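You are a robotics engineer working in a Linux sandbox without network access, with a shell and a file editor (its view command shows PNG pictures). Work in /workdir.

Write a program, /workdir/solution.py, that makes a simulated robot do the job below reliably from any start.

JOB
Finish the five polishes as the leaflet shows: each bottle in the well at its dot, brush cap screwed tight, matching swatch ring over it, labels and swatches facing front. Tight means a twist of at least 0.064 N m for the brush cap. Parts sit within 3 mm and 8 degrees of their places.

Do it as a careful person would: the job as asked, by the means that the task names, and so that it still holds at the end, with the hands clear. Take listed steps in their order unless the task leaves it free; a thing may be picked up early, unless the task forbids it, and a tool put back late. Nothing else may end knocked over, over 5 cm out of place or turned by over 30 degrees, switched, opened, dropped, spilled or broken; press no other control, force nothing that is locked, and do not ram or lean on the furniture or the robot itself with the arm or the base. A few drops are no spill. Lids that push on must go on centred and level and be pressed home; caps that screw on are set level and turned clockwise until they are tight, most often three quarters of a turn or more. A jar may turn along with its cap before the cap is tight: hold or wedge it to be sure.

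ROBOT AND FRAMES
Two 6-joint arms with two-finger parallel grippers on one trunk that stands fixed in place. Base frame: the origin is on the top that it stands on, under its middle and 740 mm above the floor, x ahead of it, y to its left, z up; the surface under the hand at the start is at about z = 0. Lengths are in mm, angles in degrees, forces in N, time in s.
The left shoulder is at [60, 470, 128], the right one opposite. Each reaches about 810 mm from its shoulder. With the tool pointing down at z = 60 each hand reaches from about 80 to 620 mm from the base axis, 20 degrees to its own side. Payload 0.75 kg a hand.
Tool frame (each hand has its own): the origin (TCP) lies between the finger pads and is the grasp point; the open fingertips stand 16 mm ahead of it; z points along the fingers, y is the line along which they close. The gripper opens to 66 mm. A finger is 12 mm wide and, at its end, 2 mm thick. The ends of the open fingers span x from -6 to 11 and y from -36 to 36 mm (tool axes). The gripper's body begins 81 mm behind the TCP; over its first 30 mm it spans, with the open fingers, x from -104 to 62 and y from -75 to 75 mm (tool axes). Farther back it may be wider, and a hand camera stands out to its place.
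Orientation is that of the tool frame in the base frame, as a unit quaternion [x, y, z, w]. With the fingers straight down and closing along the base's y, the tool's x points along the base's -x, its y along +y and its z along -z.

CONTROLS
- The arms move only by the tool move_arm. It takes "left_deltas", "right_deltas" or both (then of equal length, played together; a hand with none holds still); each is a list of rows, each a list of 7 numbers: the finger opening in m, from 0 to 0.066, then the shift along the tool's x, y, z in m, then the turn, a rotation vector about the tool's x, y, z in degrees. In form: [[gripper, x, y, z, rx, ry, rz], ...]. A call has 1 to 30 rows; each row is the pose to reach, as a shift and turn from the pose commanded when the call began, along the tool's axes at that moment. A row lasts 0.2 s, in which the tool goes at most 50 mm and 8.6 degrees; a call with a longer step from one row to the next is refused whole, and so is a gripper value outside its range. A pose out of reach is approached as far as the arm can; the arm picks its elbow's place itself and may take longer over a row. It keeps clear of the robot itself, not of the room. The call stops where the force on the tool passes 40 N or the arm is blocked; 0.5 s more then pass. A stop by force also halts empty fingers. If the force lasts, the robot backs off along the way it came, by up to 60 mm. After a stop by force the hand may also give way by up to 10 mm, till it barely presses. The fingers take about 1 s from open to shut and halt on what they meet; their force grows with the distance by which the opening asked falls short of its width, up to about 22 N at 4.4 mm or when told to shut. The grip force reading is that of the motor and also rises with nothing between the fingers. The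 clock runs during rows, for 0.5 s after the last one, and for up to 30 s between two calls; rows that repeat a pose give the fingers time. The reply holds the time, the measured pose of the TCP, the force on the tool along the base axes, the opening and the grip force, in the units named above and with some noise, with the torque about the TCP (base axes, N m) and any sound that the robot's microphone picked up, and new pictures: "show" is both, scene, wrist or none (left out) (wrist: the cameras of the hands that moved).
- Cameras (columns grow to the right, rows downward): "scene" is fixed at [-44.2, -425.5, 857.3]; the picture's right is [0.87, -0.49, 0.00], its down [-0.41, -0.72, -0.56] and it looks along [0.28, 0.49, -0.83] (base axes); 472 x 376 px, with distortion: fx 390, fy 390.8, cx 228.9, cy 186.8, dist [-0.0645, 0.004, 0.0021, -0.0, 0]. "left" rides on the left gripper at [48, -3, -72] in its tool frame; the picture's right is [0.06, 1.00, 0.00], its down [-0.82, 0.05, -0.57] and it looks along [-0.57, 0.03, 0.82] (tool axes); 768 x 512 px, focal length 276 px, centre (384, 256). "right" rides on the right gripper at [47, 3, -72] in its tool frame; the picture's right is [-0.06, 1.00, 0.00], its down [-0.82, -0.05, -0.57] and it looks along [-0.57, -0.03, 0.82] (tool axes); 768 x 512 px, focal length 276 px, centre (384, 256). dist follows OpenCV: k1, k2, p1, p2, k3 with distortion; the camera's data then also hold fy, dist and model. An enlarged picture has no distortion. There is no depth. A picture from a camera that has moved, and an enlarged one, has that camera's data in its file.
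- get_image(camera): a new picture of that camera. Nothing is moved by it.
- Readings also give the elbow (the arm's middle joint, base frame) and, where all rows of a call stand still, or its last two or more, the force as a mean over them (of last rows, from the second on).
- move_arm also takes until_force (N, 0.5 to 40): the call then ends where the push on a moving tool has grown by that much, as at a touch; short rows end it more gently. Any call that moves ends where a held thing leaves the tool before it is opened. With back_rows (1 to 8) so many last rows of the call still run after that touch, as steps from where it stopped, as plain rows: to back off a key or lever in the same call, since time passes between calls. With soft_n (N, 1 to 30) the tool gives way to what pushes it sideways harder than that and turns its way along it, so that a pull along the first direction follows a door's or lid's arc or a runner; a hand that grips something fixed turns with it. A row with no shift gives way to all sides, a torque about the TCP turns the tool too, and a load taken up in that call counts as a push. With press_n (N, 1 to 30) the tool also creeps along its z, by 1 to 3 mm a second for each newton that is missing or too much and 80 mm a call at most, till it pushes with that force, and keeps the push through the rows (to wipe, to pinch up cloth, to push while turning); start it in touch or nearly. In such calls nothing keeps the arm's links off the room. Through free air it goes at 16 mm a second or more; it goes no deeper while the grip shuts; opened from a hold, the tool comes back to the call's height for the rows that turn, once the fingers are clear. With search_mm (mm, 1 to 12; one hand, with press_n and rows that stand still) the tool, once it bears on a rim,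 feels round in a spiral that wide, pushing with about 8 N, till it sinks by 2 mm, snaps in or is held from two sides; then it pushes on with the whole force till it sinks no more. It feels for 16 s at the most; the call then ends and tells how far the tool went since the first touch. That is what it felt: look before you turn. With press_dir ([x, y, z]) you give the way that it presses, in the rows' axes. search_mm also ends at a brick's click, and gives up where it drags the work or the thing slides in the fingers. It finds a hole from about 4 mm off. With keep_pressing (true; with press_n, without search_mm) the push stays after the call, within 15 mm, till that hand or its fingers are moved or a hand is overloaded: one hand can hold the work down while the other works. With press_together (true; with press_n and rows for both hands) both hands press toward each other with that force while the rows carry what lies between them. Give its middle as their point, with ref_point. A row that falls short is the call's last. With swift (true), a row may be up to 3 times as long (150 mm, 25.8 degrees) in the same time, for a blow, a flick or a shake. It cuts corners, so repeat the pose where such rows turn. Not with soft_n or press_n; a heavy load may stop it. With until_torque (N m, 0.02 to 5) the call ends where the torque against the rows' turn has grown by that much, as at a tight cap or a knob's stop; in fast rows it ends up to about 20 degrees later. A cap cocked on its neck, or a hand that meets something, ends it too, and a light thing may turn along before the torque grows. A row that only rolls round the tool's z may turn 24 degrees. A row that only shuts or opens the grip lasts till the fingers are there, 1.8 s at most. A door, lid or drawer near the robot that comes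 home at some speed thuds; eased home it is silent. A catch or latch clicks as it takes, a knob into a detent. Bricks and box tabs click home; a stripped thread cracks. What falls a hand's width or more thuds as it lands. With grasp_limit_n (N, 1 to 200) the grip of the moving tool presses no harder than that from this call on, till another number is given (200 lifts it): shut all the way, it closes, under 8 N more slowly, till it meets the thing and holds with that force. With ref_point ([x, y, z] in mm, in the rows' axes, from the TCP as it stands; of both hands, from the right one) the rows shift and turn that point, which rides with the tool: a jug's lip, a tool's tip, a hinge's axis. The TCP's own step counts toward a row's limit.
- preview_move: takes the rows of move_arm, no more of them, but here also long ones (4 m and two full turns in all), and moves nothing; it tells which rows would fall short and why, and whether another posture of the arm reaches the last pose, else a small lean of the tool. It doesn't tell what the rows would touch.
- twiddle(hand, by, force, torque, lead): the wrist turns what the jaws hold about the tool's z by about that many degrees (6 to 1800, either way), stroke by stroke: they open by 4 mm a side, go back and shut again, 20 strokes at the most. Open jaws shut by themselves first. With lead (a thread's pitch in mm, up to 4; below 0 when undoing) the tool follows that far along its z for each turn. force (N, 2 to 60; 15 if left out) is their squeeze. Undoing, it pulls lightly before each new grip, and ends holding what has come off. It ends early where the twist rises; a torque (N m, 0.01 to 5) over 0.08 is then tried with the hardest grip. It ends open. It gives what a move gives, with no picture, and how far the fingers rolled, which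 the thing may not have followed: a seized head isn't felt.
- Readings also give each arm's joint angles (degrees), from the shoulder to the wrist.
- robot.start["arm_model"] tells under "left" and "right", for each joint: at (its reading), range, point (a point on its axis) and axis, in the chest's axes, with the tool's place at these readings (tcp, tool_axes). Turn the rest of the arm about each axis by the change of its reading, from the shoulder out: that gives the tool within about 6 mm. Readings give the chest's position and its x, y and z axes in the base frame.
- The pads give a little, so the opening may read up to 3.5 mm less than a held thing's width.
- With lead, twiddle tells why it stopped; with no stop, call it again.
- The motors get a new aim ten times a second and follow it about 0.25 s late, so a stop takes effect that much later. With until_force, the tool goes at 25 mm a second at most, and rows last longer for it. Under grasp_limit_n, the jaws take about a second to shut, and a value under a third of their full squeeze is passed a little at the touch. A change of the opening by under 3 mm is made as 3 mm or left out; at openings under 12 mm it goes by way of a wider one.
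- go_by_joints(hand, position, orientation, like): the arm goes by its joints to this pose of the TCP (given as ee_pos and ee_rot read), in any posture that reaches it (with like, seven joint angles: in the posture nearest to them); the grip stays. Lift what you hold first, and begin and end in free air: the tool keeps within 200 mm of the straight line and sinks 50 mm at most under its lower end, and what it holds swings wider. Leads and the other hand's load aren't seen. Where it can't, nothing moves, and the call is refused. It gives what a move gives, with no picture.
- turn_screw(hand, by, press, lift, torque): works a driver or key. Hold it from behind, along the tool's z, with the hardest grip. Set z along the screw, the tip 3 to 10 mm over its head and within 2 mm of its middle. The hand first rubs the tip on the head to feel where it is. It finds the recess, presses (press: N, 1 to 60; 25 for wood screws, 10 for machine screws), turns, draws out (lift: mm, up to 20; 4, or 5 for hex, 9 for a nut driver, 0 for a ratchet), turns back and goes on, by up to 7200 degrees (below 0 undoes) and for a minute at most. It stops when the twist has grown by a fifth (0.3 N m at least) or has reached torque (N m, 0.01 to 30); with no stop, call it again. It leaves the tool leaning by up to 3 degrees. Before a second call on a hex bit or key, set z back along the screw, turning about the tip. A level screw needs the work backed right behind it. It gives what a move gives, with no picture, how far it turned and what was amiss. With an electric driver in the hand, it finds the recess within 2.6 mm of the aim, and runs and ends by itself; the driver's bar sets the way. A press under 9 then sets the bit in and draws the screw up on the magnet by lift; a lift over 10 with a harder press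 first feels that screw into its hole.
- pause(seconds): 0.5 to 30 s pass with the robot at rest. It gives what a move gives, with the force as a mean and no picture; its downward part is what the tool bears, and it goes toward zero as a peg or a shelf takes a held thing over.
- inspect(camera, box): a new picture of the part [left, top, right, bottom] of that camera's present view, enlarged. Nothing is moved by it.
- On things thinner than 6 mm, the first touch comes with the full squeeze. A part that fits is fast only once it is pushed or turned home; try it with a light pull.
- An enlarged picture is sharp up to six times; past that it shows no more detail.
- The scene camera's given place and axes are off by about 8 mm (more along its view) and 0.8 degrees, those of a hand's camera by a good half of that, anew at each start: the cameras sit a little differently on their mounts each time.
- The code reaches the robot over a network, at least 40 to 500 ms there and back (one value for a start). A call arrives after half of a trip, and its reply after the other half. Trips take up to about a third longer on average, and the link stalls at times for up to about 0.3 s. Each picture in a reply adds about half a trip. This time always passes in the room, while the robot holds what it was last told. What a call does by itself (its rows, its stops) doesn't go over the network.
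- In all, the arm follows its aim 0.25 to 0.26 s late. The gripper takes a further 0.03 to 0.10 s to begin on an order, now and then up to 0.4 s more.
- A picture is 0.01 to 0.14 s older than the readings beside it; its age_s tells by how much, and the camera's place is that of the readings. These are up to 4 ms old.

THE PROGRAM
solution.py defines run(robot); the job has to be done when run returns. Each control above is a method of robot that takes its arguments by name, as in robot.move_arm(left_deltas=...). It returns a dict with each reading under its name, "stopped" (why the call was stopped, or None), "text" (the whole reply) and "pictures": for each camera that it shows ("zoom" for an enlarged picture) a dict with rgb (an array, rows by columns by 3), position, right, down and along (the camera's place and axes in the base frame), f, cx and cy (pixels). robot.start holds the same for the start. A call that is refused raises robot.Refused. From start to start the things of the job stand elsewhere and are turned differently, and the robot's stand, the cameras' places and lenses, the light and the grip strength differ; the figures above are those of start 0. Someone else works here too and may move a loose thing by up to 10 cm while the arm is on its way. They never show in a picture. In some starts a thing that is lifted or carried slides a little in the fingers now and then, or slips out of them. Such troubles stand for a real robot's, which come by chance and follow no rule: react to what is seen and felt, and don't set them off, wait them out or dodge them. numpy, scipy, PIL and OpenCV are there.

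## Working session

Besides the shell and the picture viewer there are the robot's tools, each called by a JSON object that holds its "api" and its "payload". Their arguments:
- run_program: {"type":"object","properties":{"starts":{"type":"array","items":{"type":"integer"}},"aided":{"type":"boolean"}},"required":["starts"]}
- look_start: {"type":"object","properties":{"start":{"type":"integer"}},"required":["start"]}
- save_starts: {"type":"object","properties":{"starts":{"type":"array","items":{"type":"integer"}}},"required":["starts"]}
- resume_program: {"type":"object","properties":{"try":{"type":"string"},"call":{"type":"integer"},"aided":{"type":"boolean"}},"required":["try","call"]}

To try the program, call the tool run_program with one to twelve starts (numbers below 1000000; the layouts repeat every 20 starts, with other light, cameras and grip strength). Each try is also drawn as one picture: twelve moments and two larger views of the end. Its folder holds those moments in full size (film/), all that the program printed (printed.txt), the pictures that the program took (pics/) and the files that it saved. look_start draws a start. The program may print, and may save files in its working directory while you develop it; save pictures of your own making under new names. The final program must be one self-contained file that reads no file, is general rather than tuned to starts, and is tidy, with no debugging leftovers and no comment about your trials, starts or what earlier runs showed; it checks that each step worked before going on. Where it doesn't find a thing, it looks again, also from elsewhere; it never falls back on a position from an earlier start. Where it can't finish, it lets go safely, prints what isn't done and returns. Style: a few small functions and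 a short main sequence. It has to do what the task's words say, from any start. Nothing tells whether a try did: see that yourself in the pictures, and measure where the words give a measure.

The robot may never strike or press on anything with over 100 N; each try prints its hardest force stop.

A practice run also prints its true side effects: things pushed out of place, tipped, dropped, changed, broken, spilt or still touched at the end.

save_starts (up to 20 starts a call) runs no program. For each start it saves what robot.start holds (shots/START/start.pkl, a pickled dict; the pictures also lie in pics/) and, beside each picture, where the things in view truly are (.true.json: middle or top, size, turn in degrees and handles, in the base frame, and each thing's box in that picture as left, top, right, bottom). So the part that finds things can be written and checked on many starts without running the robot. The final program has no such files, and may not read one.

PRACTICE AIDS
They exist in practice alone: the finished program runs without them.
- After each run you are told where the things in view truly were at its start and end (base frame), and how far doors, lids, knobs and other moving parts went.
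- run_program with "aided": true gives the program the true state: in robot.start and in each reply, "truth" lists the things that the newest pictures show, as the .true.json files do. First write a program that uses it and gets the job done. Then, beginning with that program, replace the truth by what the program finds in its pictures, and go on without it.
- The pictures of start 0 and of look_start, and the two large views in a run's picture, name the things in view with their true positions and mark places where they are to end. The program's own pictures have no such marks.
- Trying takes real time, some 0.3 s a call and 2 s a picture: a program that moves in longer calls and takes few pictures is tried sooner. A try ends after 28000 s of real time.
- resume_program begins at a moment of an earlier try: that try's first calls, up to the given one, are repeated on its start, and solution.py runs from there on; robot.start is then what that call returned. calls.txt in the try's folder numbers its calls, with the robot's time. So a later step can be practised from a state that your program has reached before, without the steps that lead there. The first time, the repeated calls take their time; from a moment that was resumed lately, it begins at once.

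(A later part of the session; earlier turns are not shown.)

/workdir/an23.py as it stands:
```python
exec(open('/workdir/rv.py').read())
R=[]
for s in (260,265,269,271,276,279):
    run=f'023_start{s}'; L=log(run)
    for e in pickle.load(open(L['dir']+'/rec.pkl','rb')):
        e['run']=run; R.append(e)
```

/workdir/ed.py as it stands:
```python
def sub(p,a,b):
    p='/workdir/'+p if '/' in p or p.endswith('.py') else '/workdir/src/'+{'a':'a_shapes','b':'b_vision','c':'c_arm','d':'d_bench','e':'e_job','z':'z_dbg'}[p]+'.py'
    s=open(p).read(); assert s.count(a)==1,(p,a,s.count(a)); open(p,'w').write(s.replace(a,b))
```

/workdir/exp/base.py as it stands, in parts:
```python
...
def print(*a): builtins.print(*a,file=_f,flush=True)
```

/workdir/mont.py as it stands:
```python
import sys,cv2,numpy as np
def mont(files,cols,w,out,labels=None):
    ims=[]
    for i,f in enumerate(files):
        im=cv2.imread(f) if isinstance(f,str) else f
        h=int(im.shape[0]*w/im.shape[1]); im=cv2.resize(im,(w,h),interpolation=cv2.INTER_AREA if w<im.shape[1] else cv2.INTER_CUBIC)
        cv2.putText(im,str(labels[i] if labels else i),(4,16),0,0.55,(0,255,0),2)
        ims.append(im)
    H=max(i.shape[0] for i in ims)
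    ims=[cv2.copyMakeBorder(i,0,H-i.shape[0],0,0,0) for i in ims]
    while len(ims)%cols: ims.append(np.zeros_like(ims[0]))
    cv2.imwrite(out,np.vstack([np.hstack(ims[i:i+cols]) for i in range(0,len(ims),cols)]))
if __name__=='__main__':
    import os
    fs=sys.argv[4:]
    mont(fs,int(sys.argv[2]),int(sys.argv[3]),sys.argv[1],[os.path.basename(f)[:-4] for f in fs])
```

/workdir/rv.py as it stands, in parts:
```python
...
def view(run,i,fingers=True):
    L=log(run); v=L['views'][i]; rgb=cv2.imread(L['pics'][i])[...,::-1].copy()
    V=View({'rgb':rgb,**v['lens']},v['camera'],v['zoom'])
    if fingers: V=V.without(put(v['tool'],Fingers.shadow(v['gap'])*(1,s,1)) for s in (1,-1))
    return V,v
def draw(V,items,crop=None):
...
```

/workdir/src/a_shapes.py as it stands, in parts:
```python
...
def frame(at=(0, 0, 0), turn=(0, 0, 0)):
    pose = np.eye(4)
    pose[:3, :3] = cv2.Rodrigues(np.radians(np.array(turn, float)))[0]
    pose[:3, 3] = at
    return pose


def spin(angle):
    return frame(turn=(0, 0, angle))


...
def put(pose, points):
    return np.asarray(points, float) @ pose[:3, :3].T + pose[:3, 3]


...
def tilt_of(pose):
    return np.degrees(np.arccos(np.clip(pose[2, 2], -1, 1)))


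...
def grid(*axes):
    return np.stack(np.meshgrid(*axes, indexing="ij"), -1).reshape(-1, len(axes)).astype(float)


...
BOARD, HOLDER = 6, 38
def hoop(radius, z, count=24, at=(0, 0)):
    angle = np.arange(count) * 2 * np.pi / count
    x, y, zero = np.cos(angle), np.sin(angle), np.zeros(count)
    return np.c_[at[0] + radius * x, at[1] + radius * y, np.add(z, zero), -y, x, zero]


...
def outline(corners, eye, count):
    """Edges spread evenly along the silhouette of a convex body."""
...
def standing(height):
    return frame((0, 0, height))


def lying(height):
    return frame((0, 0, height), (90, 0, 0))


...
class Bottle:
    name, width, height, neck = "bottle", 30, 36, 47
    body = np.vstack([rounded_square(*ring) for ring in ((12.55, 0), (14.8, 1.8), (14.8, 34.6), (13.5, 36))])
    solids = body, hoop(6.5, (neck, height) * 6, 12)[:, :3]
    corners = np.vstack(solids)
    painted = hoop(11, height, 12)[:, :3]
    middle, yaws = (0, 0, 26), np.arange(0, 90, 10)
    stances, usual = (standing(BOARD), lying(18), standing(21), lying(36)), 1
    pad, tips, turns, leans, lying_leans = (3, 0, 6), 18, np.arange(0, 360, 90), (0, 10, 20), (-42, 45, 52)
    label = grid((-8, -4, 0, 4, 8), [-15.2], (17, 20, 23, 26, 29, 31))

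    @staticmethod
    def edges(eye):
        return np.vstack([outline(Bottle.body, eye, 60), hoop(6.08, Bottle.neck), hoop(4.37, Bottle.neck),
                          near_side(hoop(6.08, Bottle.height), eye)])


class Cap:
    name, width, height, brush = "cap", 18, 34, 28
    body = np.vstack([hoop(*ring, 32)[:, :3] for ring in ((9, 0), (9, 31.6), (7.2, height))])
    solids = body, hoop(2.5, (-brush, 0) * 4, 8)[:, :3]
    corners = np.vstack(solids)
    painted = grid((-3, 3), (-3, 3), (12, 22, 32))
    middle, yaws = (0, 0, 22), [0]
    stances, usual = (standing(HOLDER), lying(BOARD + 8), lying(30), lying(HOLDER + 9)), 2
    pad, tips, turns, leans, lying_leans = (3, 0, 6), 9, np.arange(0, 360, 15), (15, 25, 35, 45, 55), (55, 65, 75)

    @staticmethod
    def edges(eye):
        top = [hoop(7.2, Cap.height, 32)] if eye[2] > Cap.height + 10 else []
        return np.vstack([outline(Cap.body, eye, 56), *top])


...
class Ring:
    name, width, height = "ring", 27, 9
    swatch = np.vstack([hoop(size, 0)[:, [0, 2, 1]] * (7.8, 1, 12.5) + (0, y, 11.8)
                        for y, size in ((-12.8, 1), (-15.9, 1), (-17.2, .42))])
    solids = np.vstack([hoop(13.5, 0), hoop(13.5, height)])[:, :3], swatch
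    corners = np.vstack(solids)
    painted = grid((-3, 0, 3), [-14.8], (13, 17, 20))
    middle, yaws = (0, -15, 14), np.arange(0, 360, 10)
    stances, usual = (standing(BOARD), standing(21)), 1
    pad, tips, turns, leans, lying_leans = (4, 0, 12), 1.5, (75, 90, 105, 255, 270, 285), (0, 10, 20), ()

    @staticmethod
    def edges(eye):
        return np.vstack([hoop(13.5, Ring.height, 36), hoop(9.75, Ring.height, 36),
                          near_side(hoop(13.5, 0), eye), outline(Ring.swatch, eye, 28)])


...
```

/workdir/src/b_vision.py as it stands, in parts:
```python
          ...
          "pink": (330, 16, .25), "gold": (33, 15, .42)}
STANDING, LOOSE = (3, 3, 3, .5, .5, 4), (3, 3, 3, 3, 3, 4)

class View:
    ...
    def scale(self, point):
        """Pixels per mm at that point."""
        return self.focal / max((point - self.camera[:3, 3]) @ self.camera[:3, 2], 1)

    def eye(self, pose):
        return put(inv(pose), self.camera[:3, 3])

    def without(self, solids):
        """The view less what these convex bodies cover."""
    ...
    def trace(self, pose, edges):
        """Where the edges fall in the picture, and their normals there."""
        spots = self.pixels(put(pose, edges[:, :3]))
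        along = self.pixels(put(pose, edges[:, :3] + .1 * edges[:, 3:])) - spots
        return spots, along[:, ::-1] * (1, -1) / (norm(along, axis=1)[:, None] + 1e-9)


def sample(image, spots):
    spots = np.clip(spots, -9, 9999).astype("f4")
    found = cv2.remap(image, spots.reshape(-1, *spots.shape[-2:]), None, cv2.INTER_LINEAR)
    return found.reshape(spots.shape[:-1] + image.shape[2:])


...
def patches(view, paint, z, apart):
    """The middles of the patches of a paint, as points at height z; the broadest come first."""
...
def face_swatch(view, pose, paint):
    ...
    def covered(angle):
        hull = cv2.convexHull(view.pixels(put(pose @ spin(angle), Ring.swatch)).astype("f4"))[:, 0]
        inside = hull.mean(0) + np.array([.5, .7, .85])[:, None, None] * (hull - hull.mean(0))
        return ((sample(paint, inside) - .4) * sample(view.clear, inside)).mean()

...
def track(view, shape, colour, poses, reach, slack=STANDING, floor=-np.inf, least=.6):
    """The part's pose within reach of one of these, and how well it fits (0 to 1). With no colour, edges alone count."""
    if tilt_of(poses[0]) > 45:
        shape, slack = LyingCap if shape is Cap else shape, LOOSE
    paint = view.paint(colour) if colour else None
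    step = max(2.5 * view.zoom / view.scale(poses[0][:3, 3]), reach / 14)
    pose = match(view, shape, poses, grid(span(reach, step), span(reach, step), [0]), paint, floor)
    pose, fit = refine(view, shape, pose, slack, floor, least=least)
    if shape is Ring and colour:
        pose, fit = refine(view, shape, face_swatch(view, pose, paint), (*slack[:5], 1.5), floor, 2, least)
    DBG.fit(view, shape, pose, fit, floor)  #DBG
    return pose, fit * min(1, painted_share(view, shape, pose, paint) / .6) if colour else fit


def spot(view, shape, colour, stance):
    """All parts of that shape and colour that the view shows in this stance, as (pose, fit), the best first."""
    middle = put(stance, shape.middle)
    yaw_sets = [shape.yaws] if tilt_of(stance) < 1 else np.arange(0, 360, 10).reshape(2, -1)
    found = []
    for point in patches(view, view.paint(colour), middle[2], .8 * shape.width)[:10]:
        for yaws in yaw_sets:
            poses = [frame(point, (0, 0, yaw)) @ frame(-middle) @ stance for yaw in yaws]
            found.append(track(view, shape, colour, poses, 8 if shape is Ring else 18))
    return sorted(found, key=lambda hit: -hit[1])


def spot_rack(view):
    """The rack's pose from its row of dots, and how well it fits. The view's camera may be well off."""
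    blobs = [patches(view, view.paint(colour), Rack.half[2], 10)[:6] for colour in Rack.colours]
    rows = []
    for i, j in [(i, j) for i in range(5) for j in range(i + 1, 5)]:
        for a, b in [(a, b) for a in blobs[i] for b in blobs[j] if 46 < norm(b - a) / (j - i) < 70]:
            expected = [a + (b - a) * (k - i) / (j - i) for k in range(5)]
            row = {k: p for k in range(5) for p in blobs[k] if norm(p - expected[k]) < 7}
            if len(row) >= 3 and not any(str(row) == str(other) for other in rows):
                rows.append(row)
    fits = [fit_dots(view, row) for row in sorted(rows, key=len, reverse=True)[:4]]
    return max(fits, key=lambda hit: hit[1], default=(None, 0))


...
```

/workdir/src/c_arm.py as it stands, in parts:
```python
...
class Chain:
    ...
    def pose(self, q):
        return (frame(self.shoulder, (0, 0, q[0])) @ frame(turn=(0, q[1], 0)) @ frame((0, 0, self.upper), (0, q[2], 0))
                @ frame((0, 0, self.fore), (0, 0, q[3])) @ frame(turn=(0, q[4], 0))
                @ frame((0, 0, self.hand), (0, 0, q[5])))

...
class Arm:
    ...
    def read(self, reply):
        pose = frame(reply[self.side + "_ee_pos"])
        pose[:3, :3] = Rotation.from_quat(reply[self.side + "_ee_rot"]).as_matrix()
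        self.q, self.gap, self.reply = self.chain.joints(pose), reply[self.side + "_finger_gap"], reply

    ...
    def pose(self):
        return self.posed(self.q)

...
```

View /tmp/m.png

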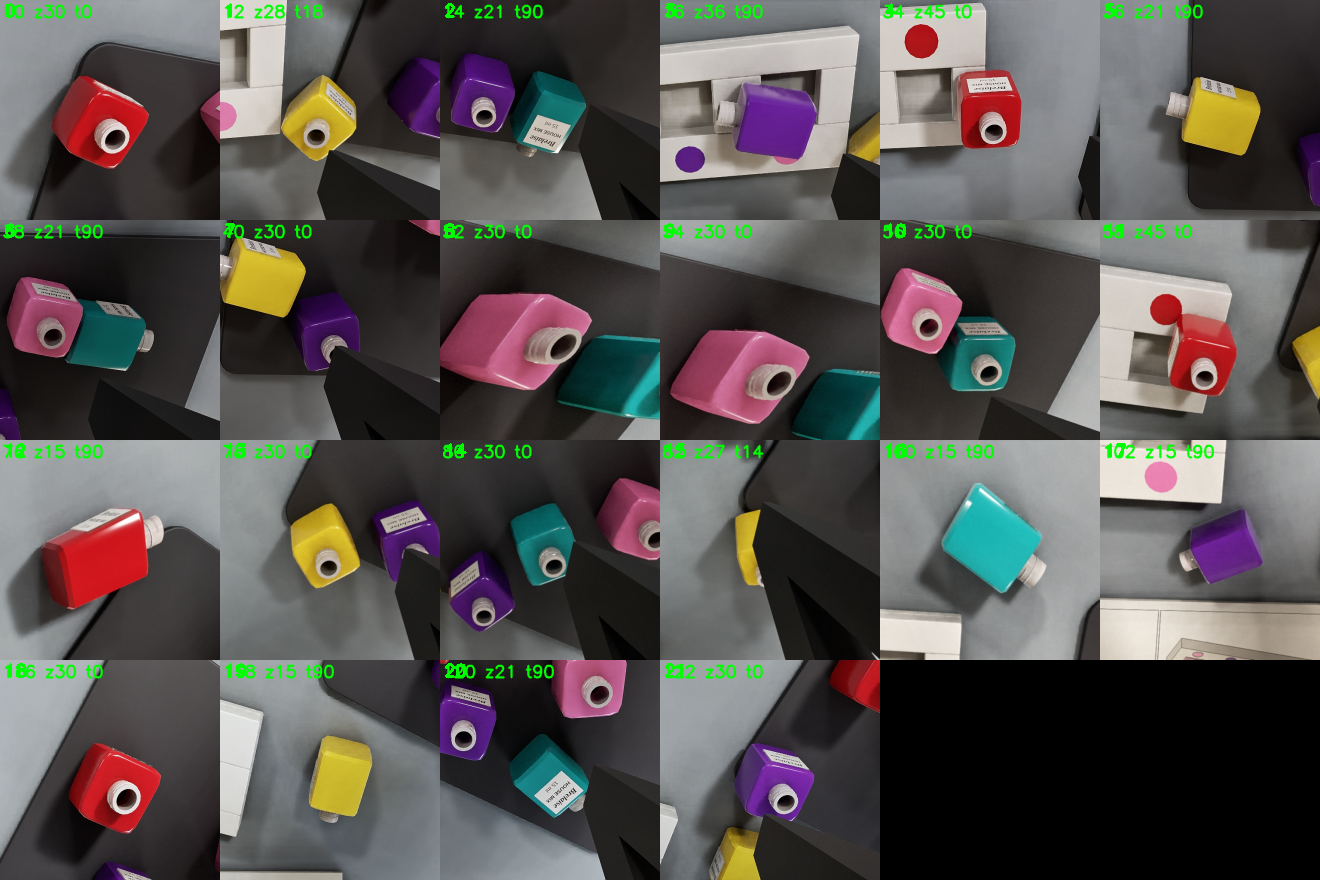

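```bash
cd /workdir && cp -r src src_bak_019 && python3 - <<'E'
from ed import sub
# shapes
sub('a','''    stances, usual = (standing(BOARD), lying(18), standing(21), lying(36)), 1
    pad, tips, turns, leans, lying_leans = (3, 0, 6), 18, np.arange(0, 360, 90), (0, 10, 20), (-42, 45, 52)''','''    stances, fallen = [standing(BOARD)], [standing(10), lying(22)]
    pad, tips, turns, leans, lying_leans = (3, 0, 6), 18, np.arange(0, 360, 90), (0, 10, 20), (-42, 45, 52, 90, -90)''')
sub('a','''class Cap:
''','''class LyingBottle(Bottle):
    """The neck tells which way it points."""

    @staticmethod
    def edges(eye):
        neck = outline(np.vstack([hoop(6.3, z)[:, :3] for z in (Bottle.height, Bottle.neck)]), eye, 40)
        edges = np.vstack([neck, hoop(4.37, Bottle.neck)]) if eye[2] > Bottle.neck + .3 * norm(eye) else neck
        past = (edges[:, 2:3] - Bottle.height) / np.maximum(edges[:, 2:3] - eye[2], 1e-3)
        in_sight = abs(edges[:, :2] + past * (eye[:2] - edges[:, :2])).max(1) > 14
        return np.vstack([outline(Bottle.body, eye, 60), edges[in_sight]])


class Cap:
''')
sub('a','''    stances, usual = (standing(HOLDER), lying(BOARD + 8), lying(30), lying(HOLDER + 9)), 2
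    pad, tips, turns, leans, lying_leans = (3, 0, 6), 9, np.arange(0, 360, 15), (15, 25, 35, 45, 55), (55, 65, 75)''','''    stances = [standing(HOLDER), lying(BOARD + 8)]
    fallen = [standing(HOLDER), lying(14), lying(40), lying(25, 115), lying(35, 135), lying(20, 70)]
    pad, tips, turns, leans, lying_leans = (3, 0, 6), 9, np.arange(0, 360, 15), (15, 25, 35, 45, 55), (55, 65, 90, 115)''')
sub('a','''def lying(height):
    return frame((0, 0, height), (90, 0, 0))''','''def lying(height, tilt=90):
    return frame((0, 0, height), (tilt, 0, 0))''')
sub('a','''    swatch = np.vstack([hoop(size, 0)[:, [0, 2, 1]] * (7.8, 1, 12.5) + (0, y, 11.8)
                        for y, size in ((-12.8, 1), (-15.9, 1), (-17.2, .42))])
    solids = np.vstack([hoop(13.5, 0), hoop(13.5, height)])[:, :3], swatch''','''    body = np.vstack([hoop(size, 0)[:, [0, 2, 1]] * (7.8, 1, 12.5) + (0, y, 11.8)
                      for y, size in ((-12.8, 1), (-15.9, 1), (-17.2, .42))])
    solids = np.vstack([hoop(13.5, 0), hoop(13.5, height)])[:, :3], body''')
sub('a','outline(Ring.swatch, eye, 28)','outline(Ring.body, eye, 28)')
sub('b','Ring.swatch','Ring.body')
sub('a','''    stances, usual = (standing(BOARD), standing(21)), 1
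''','''    stances, fallen = [standing(BOARD)], [standing(4), standing(21), lying(10, 22), lying(10, -22)]
''')
sub('b','''STANDING, LOOSE = (3, 3, 3, .5, .5, 4), (3, 3, 3, 3, 3, 4)''','''STANDING, LOOSE, FALLEN = (3, 3, 3, .5, .5, 4), (3, 3, 3, 3, 3, 4), (8, 8, 8, 8, 8, 8)''')
sub('b','''    if tilt_of(poses[0]) > 45:
        shape, slack = LyingCap if shape is Cap else shape, LOOSE
''','''    if tilt_of(poses[0]) > 45:
        shape = {Bottle: LyingBottle, Cap: LyingCap}.get(shape, shape)
    if tilt_of(poses[0]) > 4:
        slack = np.maximum(slack, LOOSE)
''')
s=open('src/b_vision.py').read()
a=s.index('def spot(view'); b=s.index('def spot_rack')
s=s[:a]+'''def contour_share(view, shape, pose, paint):
    """The share of the painted body's silhouette that has the paint on one side only."""
    spots, normals = view.trace(pose, outline(shape.body, view.eye(pose), 60))
    inner, outer = (sample(paint, spots + normals * side * view.scale(pose[:3, 3])) for side in (-1.2, 1.2))
    clear = sample(view.clear, spots)
    return abs(((inner - outer) * clear).sum()) / max(clear.sum(), 36)


def spot(view, shape, colour, stances, slack, most):
    """Tries these stances on the most patches of the colour. Gives all that it finds as (pose, fit)."""
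    paint, found = view.paint(colour), []
    for stance in stances:
        middle = put(stance, shape.middle)
        yaw_sets = [shape.yaws] if tilt_of(stance) < 1 else np.arange(0, 360, 10).reshape(4, -1)
        for point in patches(view, paint, middle[2], .8 * shape.width)[:most]:
            for yaws in yaw_sets:
                poses = [frame(point, (0, 0, yaw)) @ frame(-middle) @ stance for yaw in yaws]
                found.append(track(view, shape, colour, poses, 8 if shape is Ring else 18, slack))
    return found


'''+s[b:]
open('src/b_vision.py','w').write(s)
E
cat > t_fall.py <<'E'
exec(open('/workdir/an23.py').read())
kind=sys.argv[1]; lo={'b':0,'c':5,'r':10}[kind]; shape={'b':Bottle,'c':Cap,'r':Ring}[kind]
ims=[]; t0=time.time()
for n,e in enumerate(R):
    if not lo<=e['part']<lo+5: continue
    V,v=view(e['run'],e['close'])
    others=[put(p,s) for k,p in enumerate(v['parts']) if p is not None and k!=e['part'] and k//5==lo//5==1 for s in Cap.solids]
    V=V.without(others); paint=V.paint(e['colour'])
    F=spot(V,shape,e['colour'],shape.fallen,FALLEN,2)
    F=sorted([(p,f,contour_share(V,shape,p,paint)) for p,f in F],key=lambda h:-h[1]-h[2])
    if not F: print(n,'none'); continue
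    p,f,c=F[0]; alt=next((h for h in F if norm(h[0][:3,2]-p[:3,2])>.6),(p,0,0))
    cen=put(p,{'b':(0,0,23.5),'c':(0,0,3),'r':(0,-1.85,12.5)}[kind]); T=e['truth']
    print(n,'fit %.2f cont %.2f | alt %.2f %.2f | tilt %3.0f true %3d | z %3.0f true %3d | dxy'%(f,c,alt[1],alt[2],tilt_of(p),T['tilt'],cen[2],T['centre'][2]),(cen-T['centre'])[:2].round(), 'BAD' if abs(tilt_of(p)-T['tilt'])>15 else '')
    sh={Bottle:LyingBottle,Cap:LyingCap}.get(shape,shape) if tilt_of(p)>45 else shape
    im=draw(V,[(sh,p)],(cen,45)); cv2.putText(im,str(n),(5,500),0,2,(0,255,255),4); cv2.imwrite(f'/tmp/f{n}.png',im)
print(time.time()-t0)
E
python3 t_fall.py b
```

```text
10 fit 0.98 cont 0.83 | alt 0.57 0.68 | tilt   0 true   0 | z  33 true  30 | dxy [ 6. -5.] 
11 fit 0.95 cont 0.98 | alt 0.21 0.62 | tilt   0 true   0 | z  32 true  30 | dxy [ 6. -6.] 
12 fit 0.54 cont 0.61 | alt 0.48 0.56 | tilt  91 true  18 | z  15 true  28 | dxy [14. -4.] BAD
13 fit 0.48 cont 0.60 | alt 0.44 0.46 | tilt  79 true  18 | z  27 true  28 | dxy [ 6. -4.] BAD
14 fit 0.67 cont 0.82 | alt 0.50 0.55 | tilt  89 true  90 | z  25 true  21 | dxy [-5. -3.] 
15 fit 0.95 cont 0.90 | alt 0.64 0.91 | tilt  91 true  90 | z  22 true  21 | dxy [ 7. -5.] 
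16 fit 0.54 cont 0.83 | alt 0.70 0.66 | tilt  82 true  90 | z  25 true  36 | dxy [11. 12.] 
17 fit 0.36 cont 0.69 | alt 0.49 0.55 | tilt   5 true  90 | z  38 true  36 | dxy [5. 5.] BAD
34 fit 1.00 cont 0.79 | alt 0.47 0.75 | tilt   0 true   0 | z  46 true  45 | dxy [ 1. -1.] 
35 fit 0.95 cont 0.58 | alt 0.59 0.57 | tilt   1 true   0 | z  46 true  45 | dxy [ 1. -2.] 
36 fit 0.63 cont 0.75 | alt 0.59 0.74 | tilt  89 true  90 | z  24 true  21 | dxy [ 3. 10.] 
37 fit 0.91 cont 0.85 | alt 0.67 0.83 | tilt  90 true  90 | z  23 true  21 | dxy [ 2. -2.] 
38 fit 0.82 cont 0.51 | alt 0.46 0.28 | tilt  90 true  90 | z  23 true  21 | dxy [ 2. -2.] 
39 fit 0.79 cont 0.72 | alt 0.39 0.68 | tilt  91 true  90 | z  22 true  21 | dxy [ 3. -2.] 
40 fit 0.88 cont 0.78 | alt 0.43 0.41 | tilt   0 true   0 | z  31 true  30 | dxy [ 2. -3.] 
41 fit 0.88 cont 0.80 | alt 0.35 0.52 | tilt   0 true   0 | z  32 true  30 | dxy [ 2. -3.] 
52 fit 0.13 cont 0.06 | alt 0.00 0.13 | tilt  89 true   0 | z  31 true  30 | dxy [ 12. -73.] BAD
53 none
54 none
55 fit 0.10 cont 0.03 | alt 0.07 0.00 | tilt  79 true   0 | z  28 true  30 | dxy [ 88. -74.] BAD
56 fit 0.89 cont 0.75 | alt 0.51 0.51 | tilt   0 true   0 | z  29 true  30 | dxy [15. -3.] 
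57 fit 0.92 cont 0.62 | alt 0.56 0.54 | tilt   0 true   0 | z  31 true  30 | dxy [15. -3.] 
58 none
59 none
76 fit 0.89 cont 0.69 | alt 0.55 0.67 | tilt  90 true  90 | z  16 true  15 | dxy [ 1. -4.] 
77 none
78 fit 0.99 cont 0.99 | alt 0.53 0.85 | tilt   0 true   0 | z  31 true  30 | dxy [-1. -3.] 
79 fit 0.96 cont 0.99 | alt 0.31 0.60 | tilt   0 true   0 | z  31 true  30 | dxy [-0. -3.] 
80 fit 0.98 cont 0.96 | alt 0.62 0.95 | tilt   0 true   0 | z  30 true  30 | dxy [-1. -3.] 
81 fit 0.89 cont 0.87 | alt 0.36 0.71 | tilt   0 true   0 | z  31 true  30 | dxy [-1. -3.] 
82 none
83 none
100 fit 0.95 cont 0.96 | alt 0.40 0.68 | tilt  90 true  90 | z  17 true  15 | dxy [-2.  3.] 
101 none
102 fit 1.00 cont 0.82 | alt 0.34 0.50 | tilt  91 true  90 | z  16 true  15 | dxy [-2.  5.] 
103 fit 0.69 cont 0.77 | alt 0.32 0.61 | tilt  89 true  90 | z  15 true  15 | dxy [-7. 14.] 
116 fit 0.99 cont 0.99 | alt 0.53 0.63 | tilt   0 true   0 | z  30 true  30 | dxy [8. 3.] 
117 fit 0.68 cont 0.85 | alt 0.62 0.53 | tilt   1 true   0 | z  30 true  30 | dxy [9. 3.] 
118 fit 0.97 cont 0.89 | alt 0.61 0.84 | tilt  90 true  90 | z  16 true  15 | dxy [7. 5.] 
119 fit 0.93 cont 0.74 | alt 0.42 0.53 | tilt  89 true  90 | z  15 true  15 | dxy [9. 5.] 
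120 fit 0.56 cont 0.98 | alt 0.53 0.98 | tilt  90 true  90 | z  21 true  21 | dxy [6. 3.] 
121 fit 0.45 cont 1.00 | alt 0.48 0.96 | tilt  90 true  90 | z  22 true  21 | dxy [6. 3.] 
122 fit 0.94 cont 0.92 | alt 0.51 0.51 | tilt   1 true   0 | z  31 true  30 | dxy [8. 3.] 
123 fit 0.99 cont 0.95 | alt 0.58 0.90 | tilt   1 true   0 | z  31 true  30 | dxy [8. 3.] 
35.17652463912964
```

```bash
cd /workdir && python3 mont.py /tmp/m.png 5 260 /tmp/f12.png /tmp/f13.png /tmp/f14.png /tmp/f16.png /tmp/f17.png /tmp/f36.png /tmp/f103.png /tmp/f117.png /tmp/f120.png /tmp/f121.png
```

```text
(no output)
```

View /tmp/m.png

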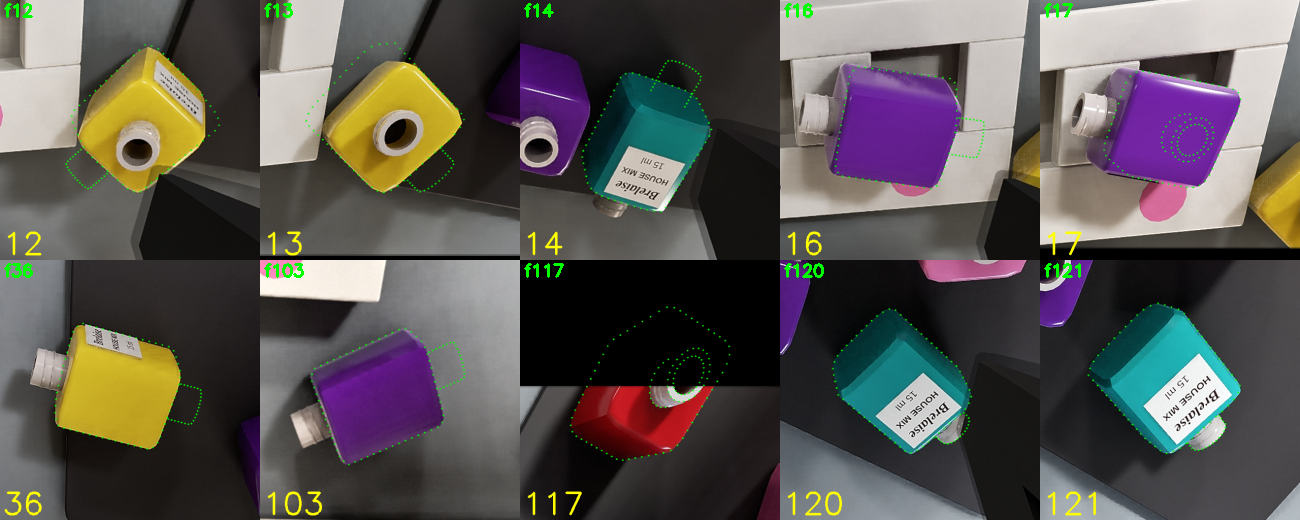

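```bash
cd /workdir && python3 - <<'E'
from ed import sub
sub('a','''    """The neck tells which way it points."""

''','''    """The neck tells which way it points."""
    painted, middle = grid((-7, 7), (-7, 7), (7, 13)), (0, 0, 16)

''')
sub('a','[standing(BOARD)], [standing(10), lying(22)]','[standing(BOARD)], [standing(10), lying(22), lying(6, 17), lying(6, 17) @ spin(45)]')
sub('a','''class Ring:''','''def seen_as(shape, pose):
    return {Bottle: LyingBottle, Cap: LyingCap}.get(shape, shape) if tilt_of(pose) > 45 else shape


class Ring:''')
sub('b','''    if tilt_of(poses[0]) > 45:
        shape = {Bottle: LyingBottle, Cap: LyingCap}.get(shape, shape)
    if tilt_of(poses[0]) > 4:
        slack = np.maximum(slack, LOOSE)
''','''    shape, slack = seen_as(shape, poses[0]), np.maximum(slack, LOOSE) if tilt_of(poses[0]) > 4 else slack
''')
sub('b','middle = put(stance, shape.middle)','middle = put(stance, seen_as(shape, stance).middle)')
E
python3 t_fall.py b | grep -v none
```

```text
10 fit 0.98 cont 0.83 | alt 0.56 0.60 | tilt   0 true   0 | z  33 true  30 | dxy [ 6. -5.] 
11 fit 0.95 cont 0.98 | alt 0.43 0.66 | tilt   0 true   0 | z  32 true  30 | dxy [ 6. -6.] 
12 fit 0.97 cont 0.82 | alt 0.59 0.59 | tilt  17 true  18 | z  31 true  28 | dxy [ 5. -6.] 
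13 fit 0.97 cont 0.84 | alt 0.41 0.46 | tilt  17 true  18 | z  30 true  28 | dxy [ 5. -7.] 
14 fit 0.76 cont 0.55 | alt 0.45 0.52 | tilt  85 true  90 | z  24 true  21 | dxy [ 5. -5.] 
15 fit 0.95 cont 0.91 | alt 0.47 0.57 | tilt  91 true  90 | z  22 true  21 | dxy [ 7. -5.] 
16 fit 0.94 cont 0.78 | alt 0.56 0.85 | tilt  90 true  90 | z  38 true  36 | dxy [ 4. -4.] 
17 fit 0.81 cont 0.61 | alt 0.36 0.69 | tilt  94 true  90 | z  28 true  36 | dxy [5. 1.] 
34 fit 1.00 cont 0.79 | alt 0.36 0.85 | tilt   0 true   0 | z  46 true  45 | dxy [ 1. -1.] 
35 fit 0.95 cont 0.58 | alt 0.58 0.58 | tilt   1 true   0 | z  46 true  45 | dxy [ 1. -2.] 
36 fit 0.88 cont 0.74 | alt 0.62 0.75 | tilt  90 true  90 | z  23 true  21 | dxy [ 1. -1.] 
37 fit 0.91 cont 0.85 | alt 0.67 0.83 | tilt  90 true  90 | z  23 true  21 | dxy [ 2. -2.] 
38 fit 0.79 cont 0.54 | alt 0.59 0.52 | tilt  90 true  90 | z  17 true  21 | dxy [5. 1.] 
39 fit 0.79 cont 0.72 | alt 0.50 0.70 | tilt  91 true  90 | z  22 true  21 | dxy [ 3. -2.] 
40 fit 0.88 cont 0.78 | alt 0.54 0.61 | tilt   0 true   0 | z  31 true  30 | dxy [ 2. -3.] 
41 fit 0.88 cont 0.80 | alt 0.33 0.66 | tilt   0 true   0 | z  32 true  30 | dxy [ 2. -3.] 
52 fit 0.00 cont 0.12 | alt 0.03 0.08 | tilt 101 true   0 | z  26 true  30 | dxy [ 11. -66.] BAD
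55 fit 0.12 cont 0.23 | alt 0.05 0.00 | tilt  16 true   0 | z  26 true  30 | dxy [108. -86.] BAD
56 fit 0.89 cont 0.75 | alt 0.44 0.46 | tilt   0 true   0 | z  29 true  30 | dxy [15. -3.] 
57 fit 0.92 cont 0.62 | alt 0.56 0.62 | tilt   0 true   0 | z  31 true  30 | dxy [15. -3.] 
76 fit 0.89 cont 0.69 | alt 0.54 0.68 | tilt  90 true  90 | z  16 true  15 | dxy [ 1. -4.] 
78 fit 0.99 cont 0.99 | alt 0.54 0.85 | tilt   0 true   0 | z  31 true  30 | dxy [-1. -3.] 
79 fit 0.96 cont 0.99 | alt 0.37 0.58 | tilt   0 true   0 | z  31 true  30 | dxy [-0. -3.] 
80 fit 0.98 cont 0.98 | alt 0.96 0.96 | tilt   0 true   0 | z  31 true  30 | dxy [-1. -3.] 
81 fit 0.89 cont 0.87 | alt 0.33 0.71 | tilt   0 true   0 | z  31 true  30 | dxy [-1. -3.] 
100 fit 0.96 cont 0.96 | alt 0.63 0.94 | tilt  90 true  90 | z  17 true  15 | dxy [-2.  3.] 
102 fit 1.00 cont 0.82 | alt 0.64 0.83 | tilt  91 true  90 | z  16 true  15 | dxy [-2.  5.] 
103 fit 0.98 cont 0.82 | alt 0.71 0.77 | tilt  91 true  90 | z  16 true  15 | dxy [-2.  4.] 
116 fit 0.99 cont 0.99 | alt 0.49 0.86 | tilt   0 true   0 | z  30 true  30 | dxy [8. 3.] 
117 fit 0.68 cont 0.85 | alt 0.36 0.54 | tilt   1 true   0 | z  30 true  30 | dxy [9. 3.] 
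118 fit 0.97 cont 0.89 | alt 0.63 0.84 | tilt  90 true  90 | z  16 true  15 | dxy [7. 5.] 
119 fit 0.93 cont 0.74 | alt 0.60 0.75 | tilt  89 true  90 | z  15 true  15 | dxy [9. 5.] 
120 fit 1.00 cont 0.98 | alt 0.51 0.73 | tilt  90 true  90 | z  21 true  21 | dxy [6. 3.] 
121 fit 0.99 cont 1.00 | alt 0.51 0.80 | tilt  90 true  90 | z  22 true  21 | dxy [6. 3.] 
122 fit 0.94 cont 0.92 | alt 0.54 0.49 | tilt   1 true   0 | z  31 true  30 | dxy [8. 3.] 
123 fit 0.99 cont 0.95 | alt 0.56 0.90 | tilt   1 true   0 | z  31 true  30 | dxy [8. 3.] 
69.7416124343872
```

```bash
cd /workdir && python3 - <<'E'
from ed import sub
sub('a','''        in_sight = abs(edges[:, :2] + past * (eye[:2] - edges[:, :2])).max(1) > 14
        return np.vstack([outline(Bottle.body, eye, 60), edges[in_sight]])''','''        off_axis = abs(edges[:, :2] + past * (eye[:2] - edges[:, :2])).max(1)
        return np.vstack([outline(Bottle.body, eye, 60), edges[off_axis > min(14, np.median(off_axis))]])''')
E
sed -i 's/key=lambda h:-h\[1\]-h\[2\]/key=lambda h:-h[1]/' t_fall.py
(python3 t_fall.py c | grep -v none > /tmp/c.txt &) ; python3 t_fall.py r | grep -v none | cut -c1-100; sleep 45; cut -c1-100 /tmp/c.txt
```

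```text
0 fit 0.37 cont 0.56 | alt 0.23 0.35 | tilt  25 true  90 | z  14 true  13 | dxy [ 7. -3.] BAD
1 fit 0.47 cont 1.00 | alt 0.32 0.05 | tilt  27 true  90 | z  44 true  13 | dxy [76. 39.] BAD
2 fit 0.83 cont 0.93 | alt 0.36 0.64 | tilt   2 true   0 | z  20 true  19 | dxy [ 2. -4.] 
3 fit 0.77 cont 0.80 | alt 0.00 0.00 | tilt   2 true   0 | z  19 true  19 | dxy [ 2. -4.] 
18 fit 0.54 cont 0.33 | alt 0.37 0.71 | tilt  20 true 146 | z  20 true  11 | dxy [ -4. -10.] BAD
19 fit 0.53 cont 0.48 | alt 0.42 0.24 | tilt   7 true 146 | z  26 true  11 | dxy [-6. -6.] BAD
20 fit 0.83 cont 0.94 | alt 0.29 0.31 | tilt  24 true  24 | z  25 true  23 | dxy [-2. -2.] 
21 fit 0.89 cont 0.90 | alt 0.12 0.03 | tilt  24 true  24 | z  24 true  23 | dxy [-3. -1.] 
22 fit 0.86 cont 1.00 | alt 0.00 0.00 | tilt   1 true   0 | z  20 true  19 | dxy [-1. -2.] 
23 fit 0.93 cont 0.98 | alt 0.00 0.00 | tilt   1 true   0 | z  19 true  19 | dxy [-2. -2.] 
24 fit 0.41 cont 1.00 | alt 0.31 0.98 | tilt  43 true   0 | z  15 true  19 | dxy [18. 59.] BAD
25 fit 0.45 cont 1.00 | alt 0.31 1.00 | tilt  24 true   0 | z  42 true  19 | dxy [ 6. 72.] BAD
42 fit 0.89 cont 1.00 | alt 0.00 0.00 | tilt   1 true   0 | z  19 true  19 | dxy [ 51. -23.] 
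43 fit 0.89 cont 0.57 | alt 0.00 0.00 | tilt   0 true   0 | z  19 true  19 | dxy [ 50. -23.] 
60 fit 0.71 cont 0.33 | alt 0.00 0.00 | tilt   1 true  17 | z  20 true  23 | dxy [-28. -10.] BAD
61 fit 0.78 cont 0.85 | alt 0.46 0.27 | tilt  18 true  17 | z  22 true  23 | dxy [-3. -3.] 
62 fit 0.71 cont 0.94 | alt 0.44 0.01 | tilt  33 true  33 | z  25 true  25 | dxy [-2. -3.] 
63 fit 0.67 cont 0.81 | alt 0.43 0.51 | tilt  33 true  33 | z  25 true  25 | dxy [-3. -3.] 
64 fit 0.77 cont 0.59 | alt 0.00 0.00 | tilt  15 true  18 | z  19 true  16 | dxy [-1. -3.] 
65 fit 0.61 cont 0.50 | alt 0.37 0.01 | tilt  17 true  18 | z  16 true  16 | dxy [-2. -3.] 
66 fit 0.86 cont 0.95 | alt 0.68 0.52 | tilt   1 true   0 | z  20 true  19 | dxy [-2. -3.] 
67 fit 0.93 cont 0.93 | alt 0.20 0.81 | tilt   1 true   0 | z  18 true  19 | dxy [-3. -3.] 
84 fit 0.50 cont 0.56 | alt 0.33 0.11 | tilt  27 true  61 | z  13 true  17 | dxy [1. 6.] BAD
85 fit 0.50 cont 0.56 | alt 0.00 0.00 | tilt   3 true  61 | z  10 true  17 | dxy [ 1. -1.] BAD
86 fit 0.86 cont 0.89 | alt 0.62 0.74 | tilt   1 true   0 | z  22 true  19 | dxy [1. 3.] 
87 fit 0.80 cont 0.54 | alt 0.00 0.00 | tilt   2 true   0 | z  21 true  19 | dxy [2. 3.] 
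88 fit 0.40 cont 0.51 | alt 0.39 0.26 | tilt  17 true  90 | z  23 true  13 | dxy [ -5. -15.] BAD
89 fit 0.38 cont 0.40 | alt 0.32 0.26 | tilt  29 true  90 | z  31 true  13 | dxy [ 4. 18.] BAD
90 fit 0.86 cont 0.94 | alt 0.62 0.53 | tilt   2 true   0 | z  21 true  19 | dxy [-0.  5.] 
91 fit 0.96 cont 1.00 | alt 0.00 0.00 | tilt   1 true   0 | z  21 true  19 | dxy [0. 5.] 
104 fit 0.86 cont 1.00 | alt 0.00 0.00 | tilt   1 true   0 | z  21 true  19 | dxy [12.  5.] 
105 fit 0.93 cont 0.97 | alt 0.00 0.00 | tilt   0 true   0 | z  20 true  19 | dxy [13.  4.] 
106 fit 0.84 cont 1.00 | alt 0.00 0.00 | tilt   0 true   0 | z  19 true  19 | dxy [13.  4.] 
107 fit 0.92 cont 0.99 | alt 0.30 0.46 | tilt   0 true   0 | z  20 true  19 | dxy [13.  4.] 
31.754743814468384
```

```bash
sleep 20; cut -c1-100 /tmp/c.txt
```

```text
(no output)
```

```bash
sleep 30; cut -c1-100 /tmp/c.txt; pgrep -fa t_fall
```

```text
4 fit 0.94 cont 0.75 | alt 0.62 0.20 | tilt   0 true   0 | z  40 true  41 | dxy [ 2. -5.] 
6 fit 0.97 cont 0.92 | alt 0.70 0.67 | tilt  89 true  91 | z  10 true   9 | dxy [-53. -72.] 
7 fit 0.83 cont 0.19 | alt 0.60 0.21 | tilt  95 true  91 | z  42 true   9 | dxy [-55. -65.] 
8 fit 0.94 cont 0.99 | alt 0.66 0.76 | tilt  91 true  91 | z  46 true  47 | dxy [ 2. -5.] 
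9 fit 0.94 cont 0.98 | alt 0.76 0.90 | tilt  90 true  91 | z  48 true  47 | dxy [ 2. -4.] 
26 fit 0.95 cont 0.85 | alt 0.76 0.81 | tilt  91 true  91 | z  30 true  30 | dxy [-1. -2.] 
27 fit 0.93 cont 0.84 | alt 0.84 0.80 | tilt  93 true  91 | z  29 true  30 | dxy [-2. -2.] 
28 fit 0.78 cont 0.62 | alt 0.68 0.45 | tilt 107 true 112 | z  20 true  25 | dxy [-1. -3.] 
29 fit 0.88 cont 0.72 | alt 0.50 0.48 | tilt 106 true 112 | z  20 true  25 | dxy [-3. -3.] 
30 fit 0.94 cont 0.97 | alt 0.76 0.86 | tilt 127 true 127 | z  60 true  61 | dxy [-0. -2.] 
31 fit 0.97 cont 0.85 | alt 0.77 0.77 | tilt 135 true 127 | z  41 true  61 | dxy [-1. -8.] 
32 fit 0.97 cont 0.86 | alt 0.78 0.92 | tilt  91 true  91 | z  31 true  30 | dxy [-2. -2.] 
33 fit 0.88 cont 0.85 | alt 0.74 0.83 | tilt  91 true  91 | z  30 true  30 | dxy [-2. -2.] 
44 fit 0.91 cont 0.97 | alt 0.75 0.93 | tilt  91 true   0 | z  10 true  41 | dxy [51. 59.] BAD
45 fit 0.26 cont 0.00 | alt 0.25 0.03 | tilt  98 true   0 | z  15 true  41 | dxy [ -9. -19.] BAD
46 fit 0.95 cont 0.87 | alt 0.87 0.87 | tilt  91 true  91 | z  10 true   9 | dxy [13. -4.] 
47 fit 0.98 cont 0.85 | alt 0.74 0.79 | tilt  91 true  91 | z  10 true   9 | dxy [13. -4.] 
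48 fit 0.95 cont 0.88 | alt 0.83 0.91 | tilt  91 true   1 | z  10 true  41 | dxy [51. 56.] BAD
49 fit 0.79 cont 0.74 | alt 0.70 0.16 | tilt  91 true   1 | z  13 true  41 | dxy [50. 56.] BAD
50 fit 0.86 cont 0.38 | alt 0.84 0.27 | tilt  76 true 131 | z  25 true  32 | dxy [-7. 14.] BAD
51 fit 0.87 cont 0.50 | alt 0.83 0.32 | tilt 135 true 131 | z  33 true  32 | dxy [12. -2.] 
68 fit 0.95 cont 0.91 | alt 0.64 0.80 | tilt   0 true   0 | z  40 true  41 | dxy [-1. -3.] 
69 fit 0.90 cont 0.83 | alt 0.65 0.20 | tilt   0 true   0 | z  39 true  41 | dxy [-2. -4.] 
70 fit 0.79 cont 0.90 | alt 0.68 0.77 | tilt 110 true  93 | z   9 true  16 | dxy [ 1. -7.] BAD
71 fit 0.80 cont 0.68 | alt 0.63 0.22 | tilt   2 true  93 | z  38 true  16 | dxy [72. 56.] BAD
72 fit 0.78 cont 0.78 | alt 0.75 0.85 | tilt  82 true  79 | z  -7 true  19 | dxy [-20. -59.] 
73 fit 0.86 cont 0.81 | alt 0.66 0.56 | tilt  79 true  79 | z  18 true  19 | dxy [-2. -3.] 
74 fit 0.88 cont 0.69 | alt 0.61 0.65 | tilt 136 true 137 | z  27 true  28 | dxy [-1. -3.] 
75 fit 0.72 cont 0.56 | alt 0.49 0.72 | tilt 110 true 137 | z  22 true  28 | dxy [ 29. -72.] BAD
92 fit 0.97 cont 0.96 | alt 0.75 0.15 | tilt  91 true  91 | z  32 true  30 | dxy [-1.  5.] 
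93 fit 0.82 cont 0.90 | alt 0.72 0.95 | tilt 124 true  91 | z  31 true  30 | dxy [0. 4.] BAD
94 fit 0.88 cont 0.96 | alt 0.86 0.83 | tilt  91 true 104 | z  31 true  21 | dxy [18. 19.] 
95 fit 0.87 cont 0.54 | alt 0.84 0.94 | tilt 109 true 104 | z  19 true  21 | dxy [0. 1.] 
96 fit 0.75 cont 0.58 | alt 0.71 0.60 | tilt 120 true  91 | z  29 true  30 | dxy [1. 4.] BAD
97 fit 0.82 cont 0.64 | alt 0.68 0.19 | tilt  91 true  91 | z  31 true  30 | dxy [0. 4.] 
98 fit 0.78 cont 0.80 | alt 0.74 0.34 | tilt 103 true 103 | z  19 true  21 | dxy [1. 4.] 
99 fit 0.70 cont 0.73 | alt 0.63 0.12 | tilt  93 true 103 | z  17 true  21 | dxy [1. 3.] 
108 fit 0.80 cont 0.81 | alt 0.75 0.69 | tilt 119 true  91 | z  31 true   9 | dxy [11.  3.] BAD
109 fit 0.65 cont 0.31 | alt 0.63 0.51 | tilt 108 true  91 | z  22 true   9 | dxy [6. 4.] BAD
110 fit 0.86 cont 0.61 | alt 0.69 0.66 | tilt 130 true 121 | z  29 true  28 | dxy [10.  4.] 
111 fit 0.72 cont 0.58 | alt 0.64 0.25 | tilt 138 true 121 | z  40 true  28 | dxy [32.  8.] BAD
112 fit 0.92 cont 0.89 | alt 0.71 0.91 | tilt  90 true  90 | z  25 true  24 | dxy [13.  3.] 
113 fit 0.35 cont 0.11 | alt 0.20 0.06 | tilt 118 true  90 | z  30 true  24 | dxy [96. -4.] BAD
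114 fit 0.78 cont 0.82 | alt 0.66 0.78 | tilt 124 true  83 | z  27 true  27 | dxy [13.  2.] BAD
115 fit 0.89 cont 0.89 | alt 0.64 0.66 | tilt 111 true  83 | z  32 true  27 | dxy [11.  4.] BAD
129.70015811920166
```

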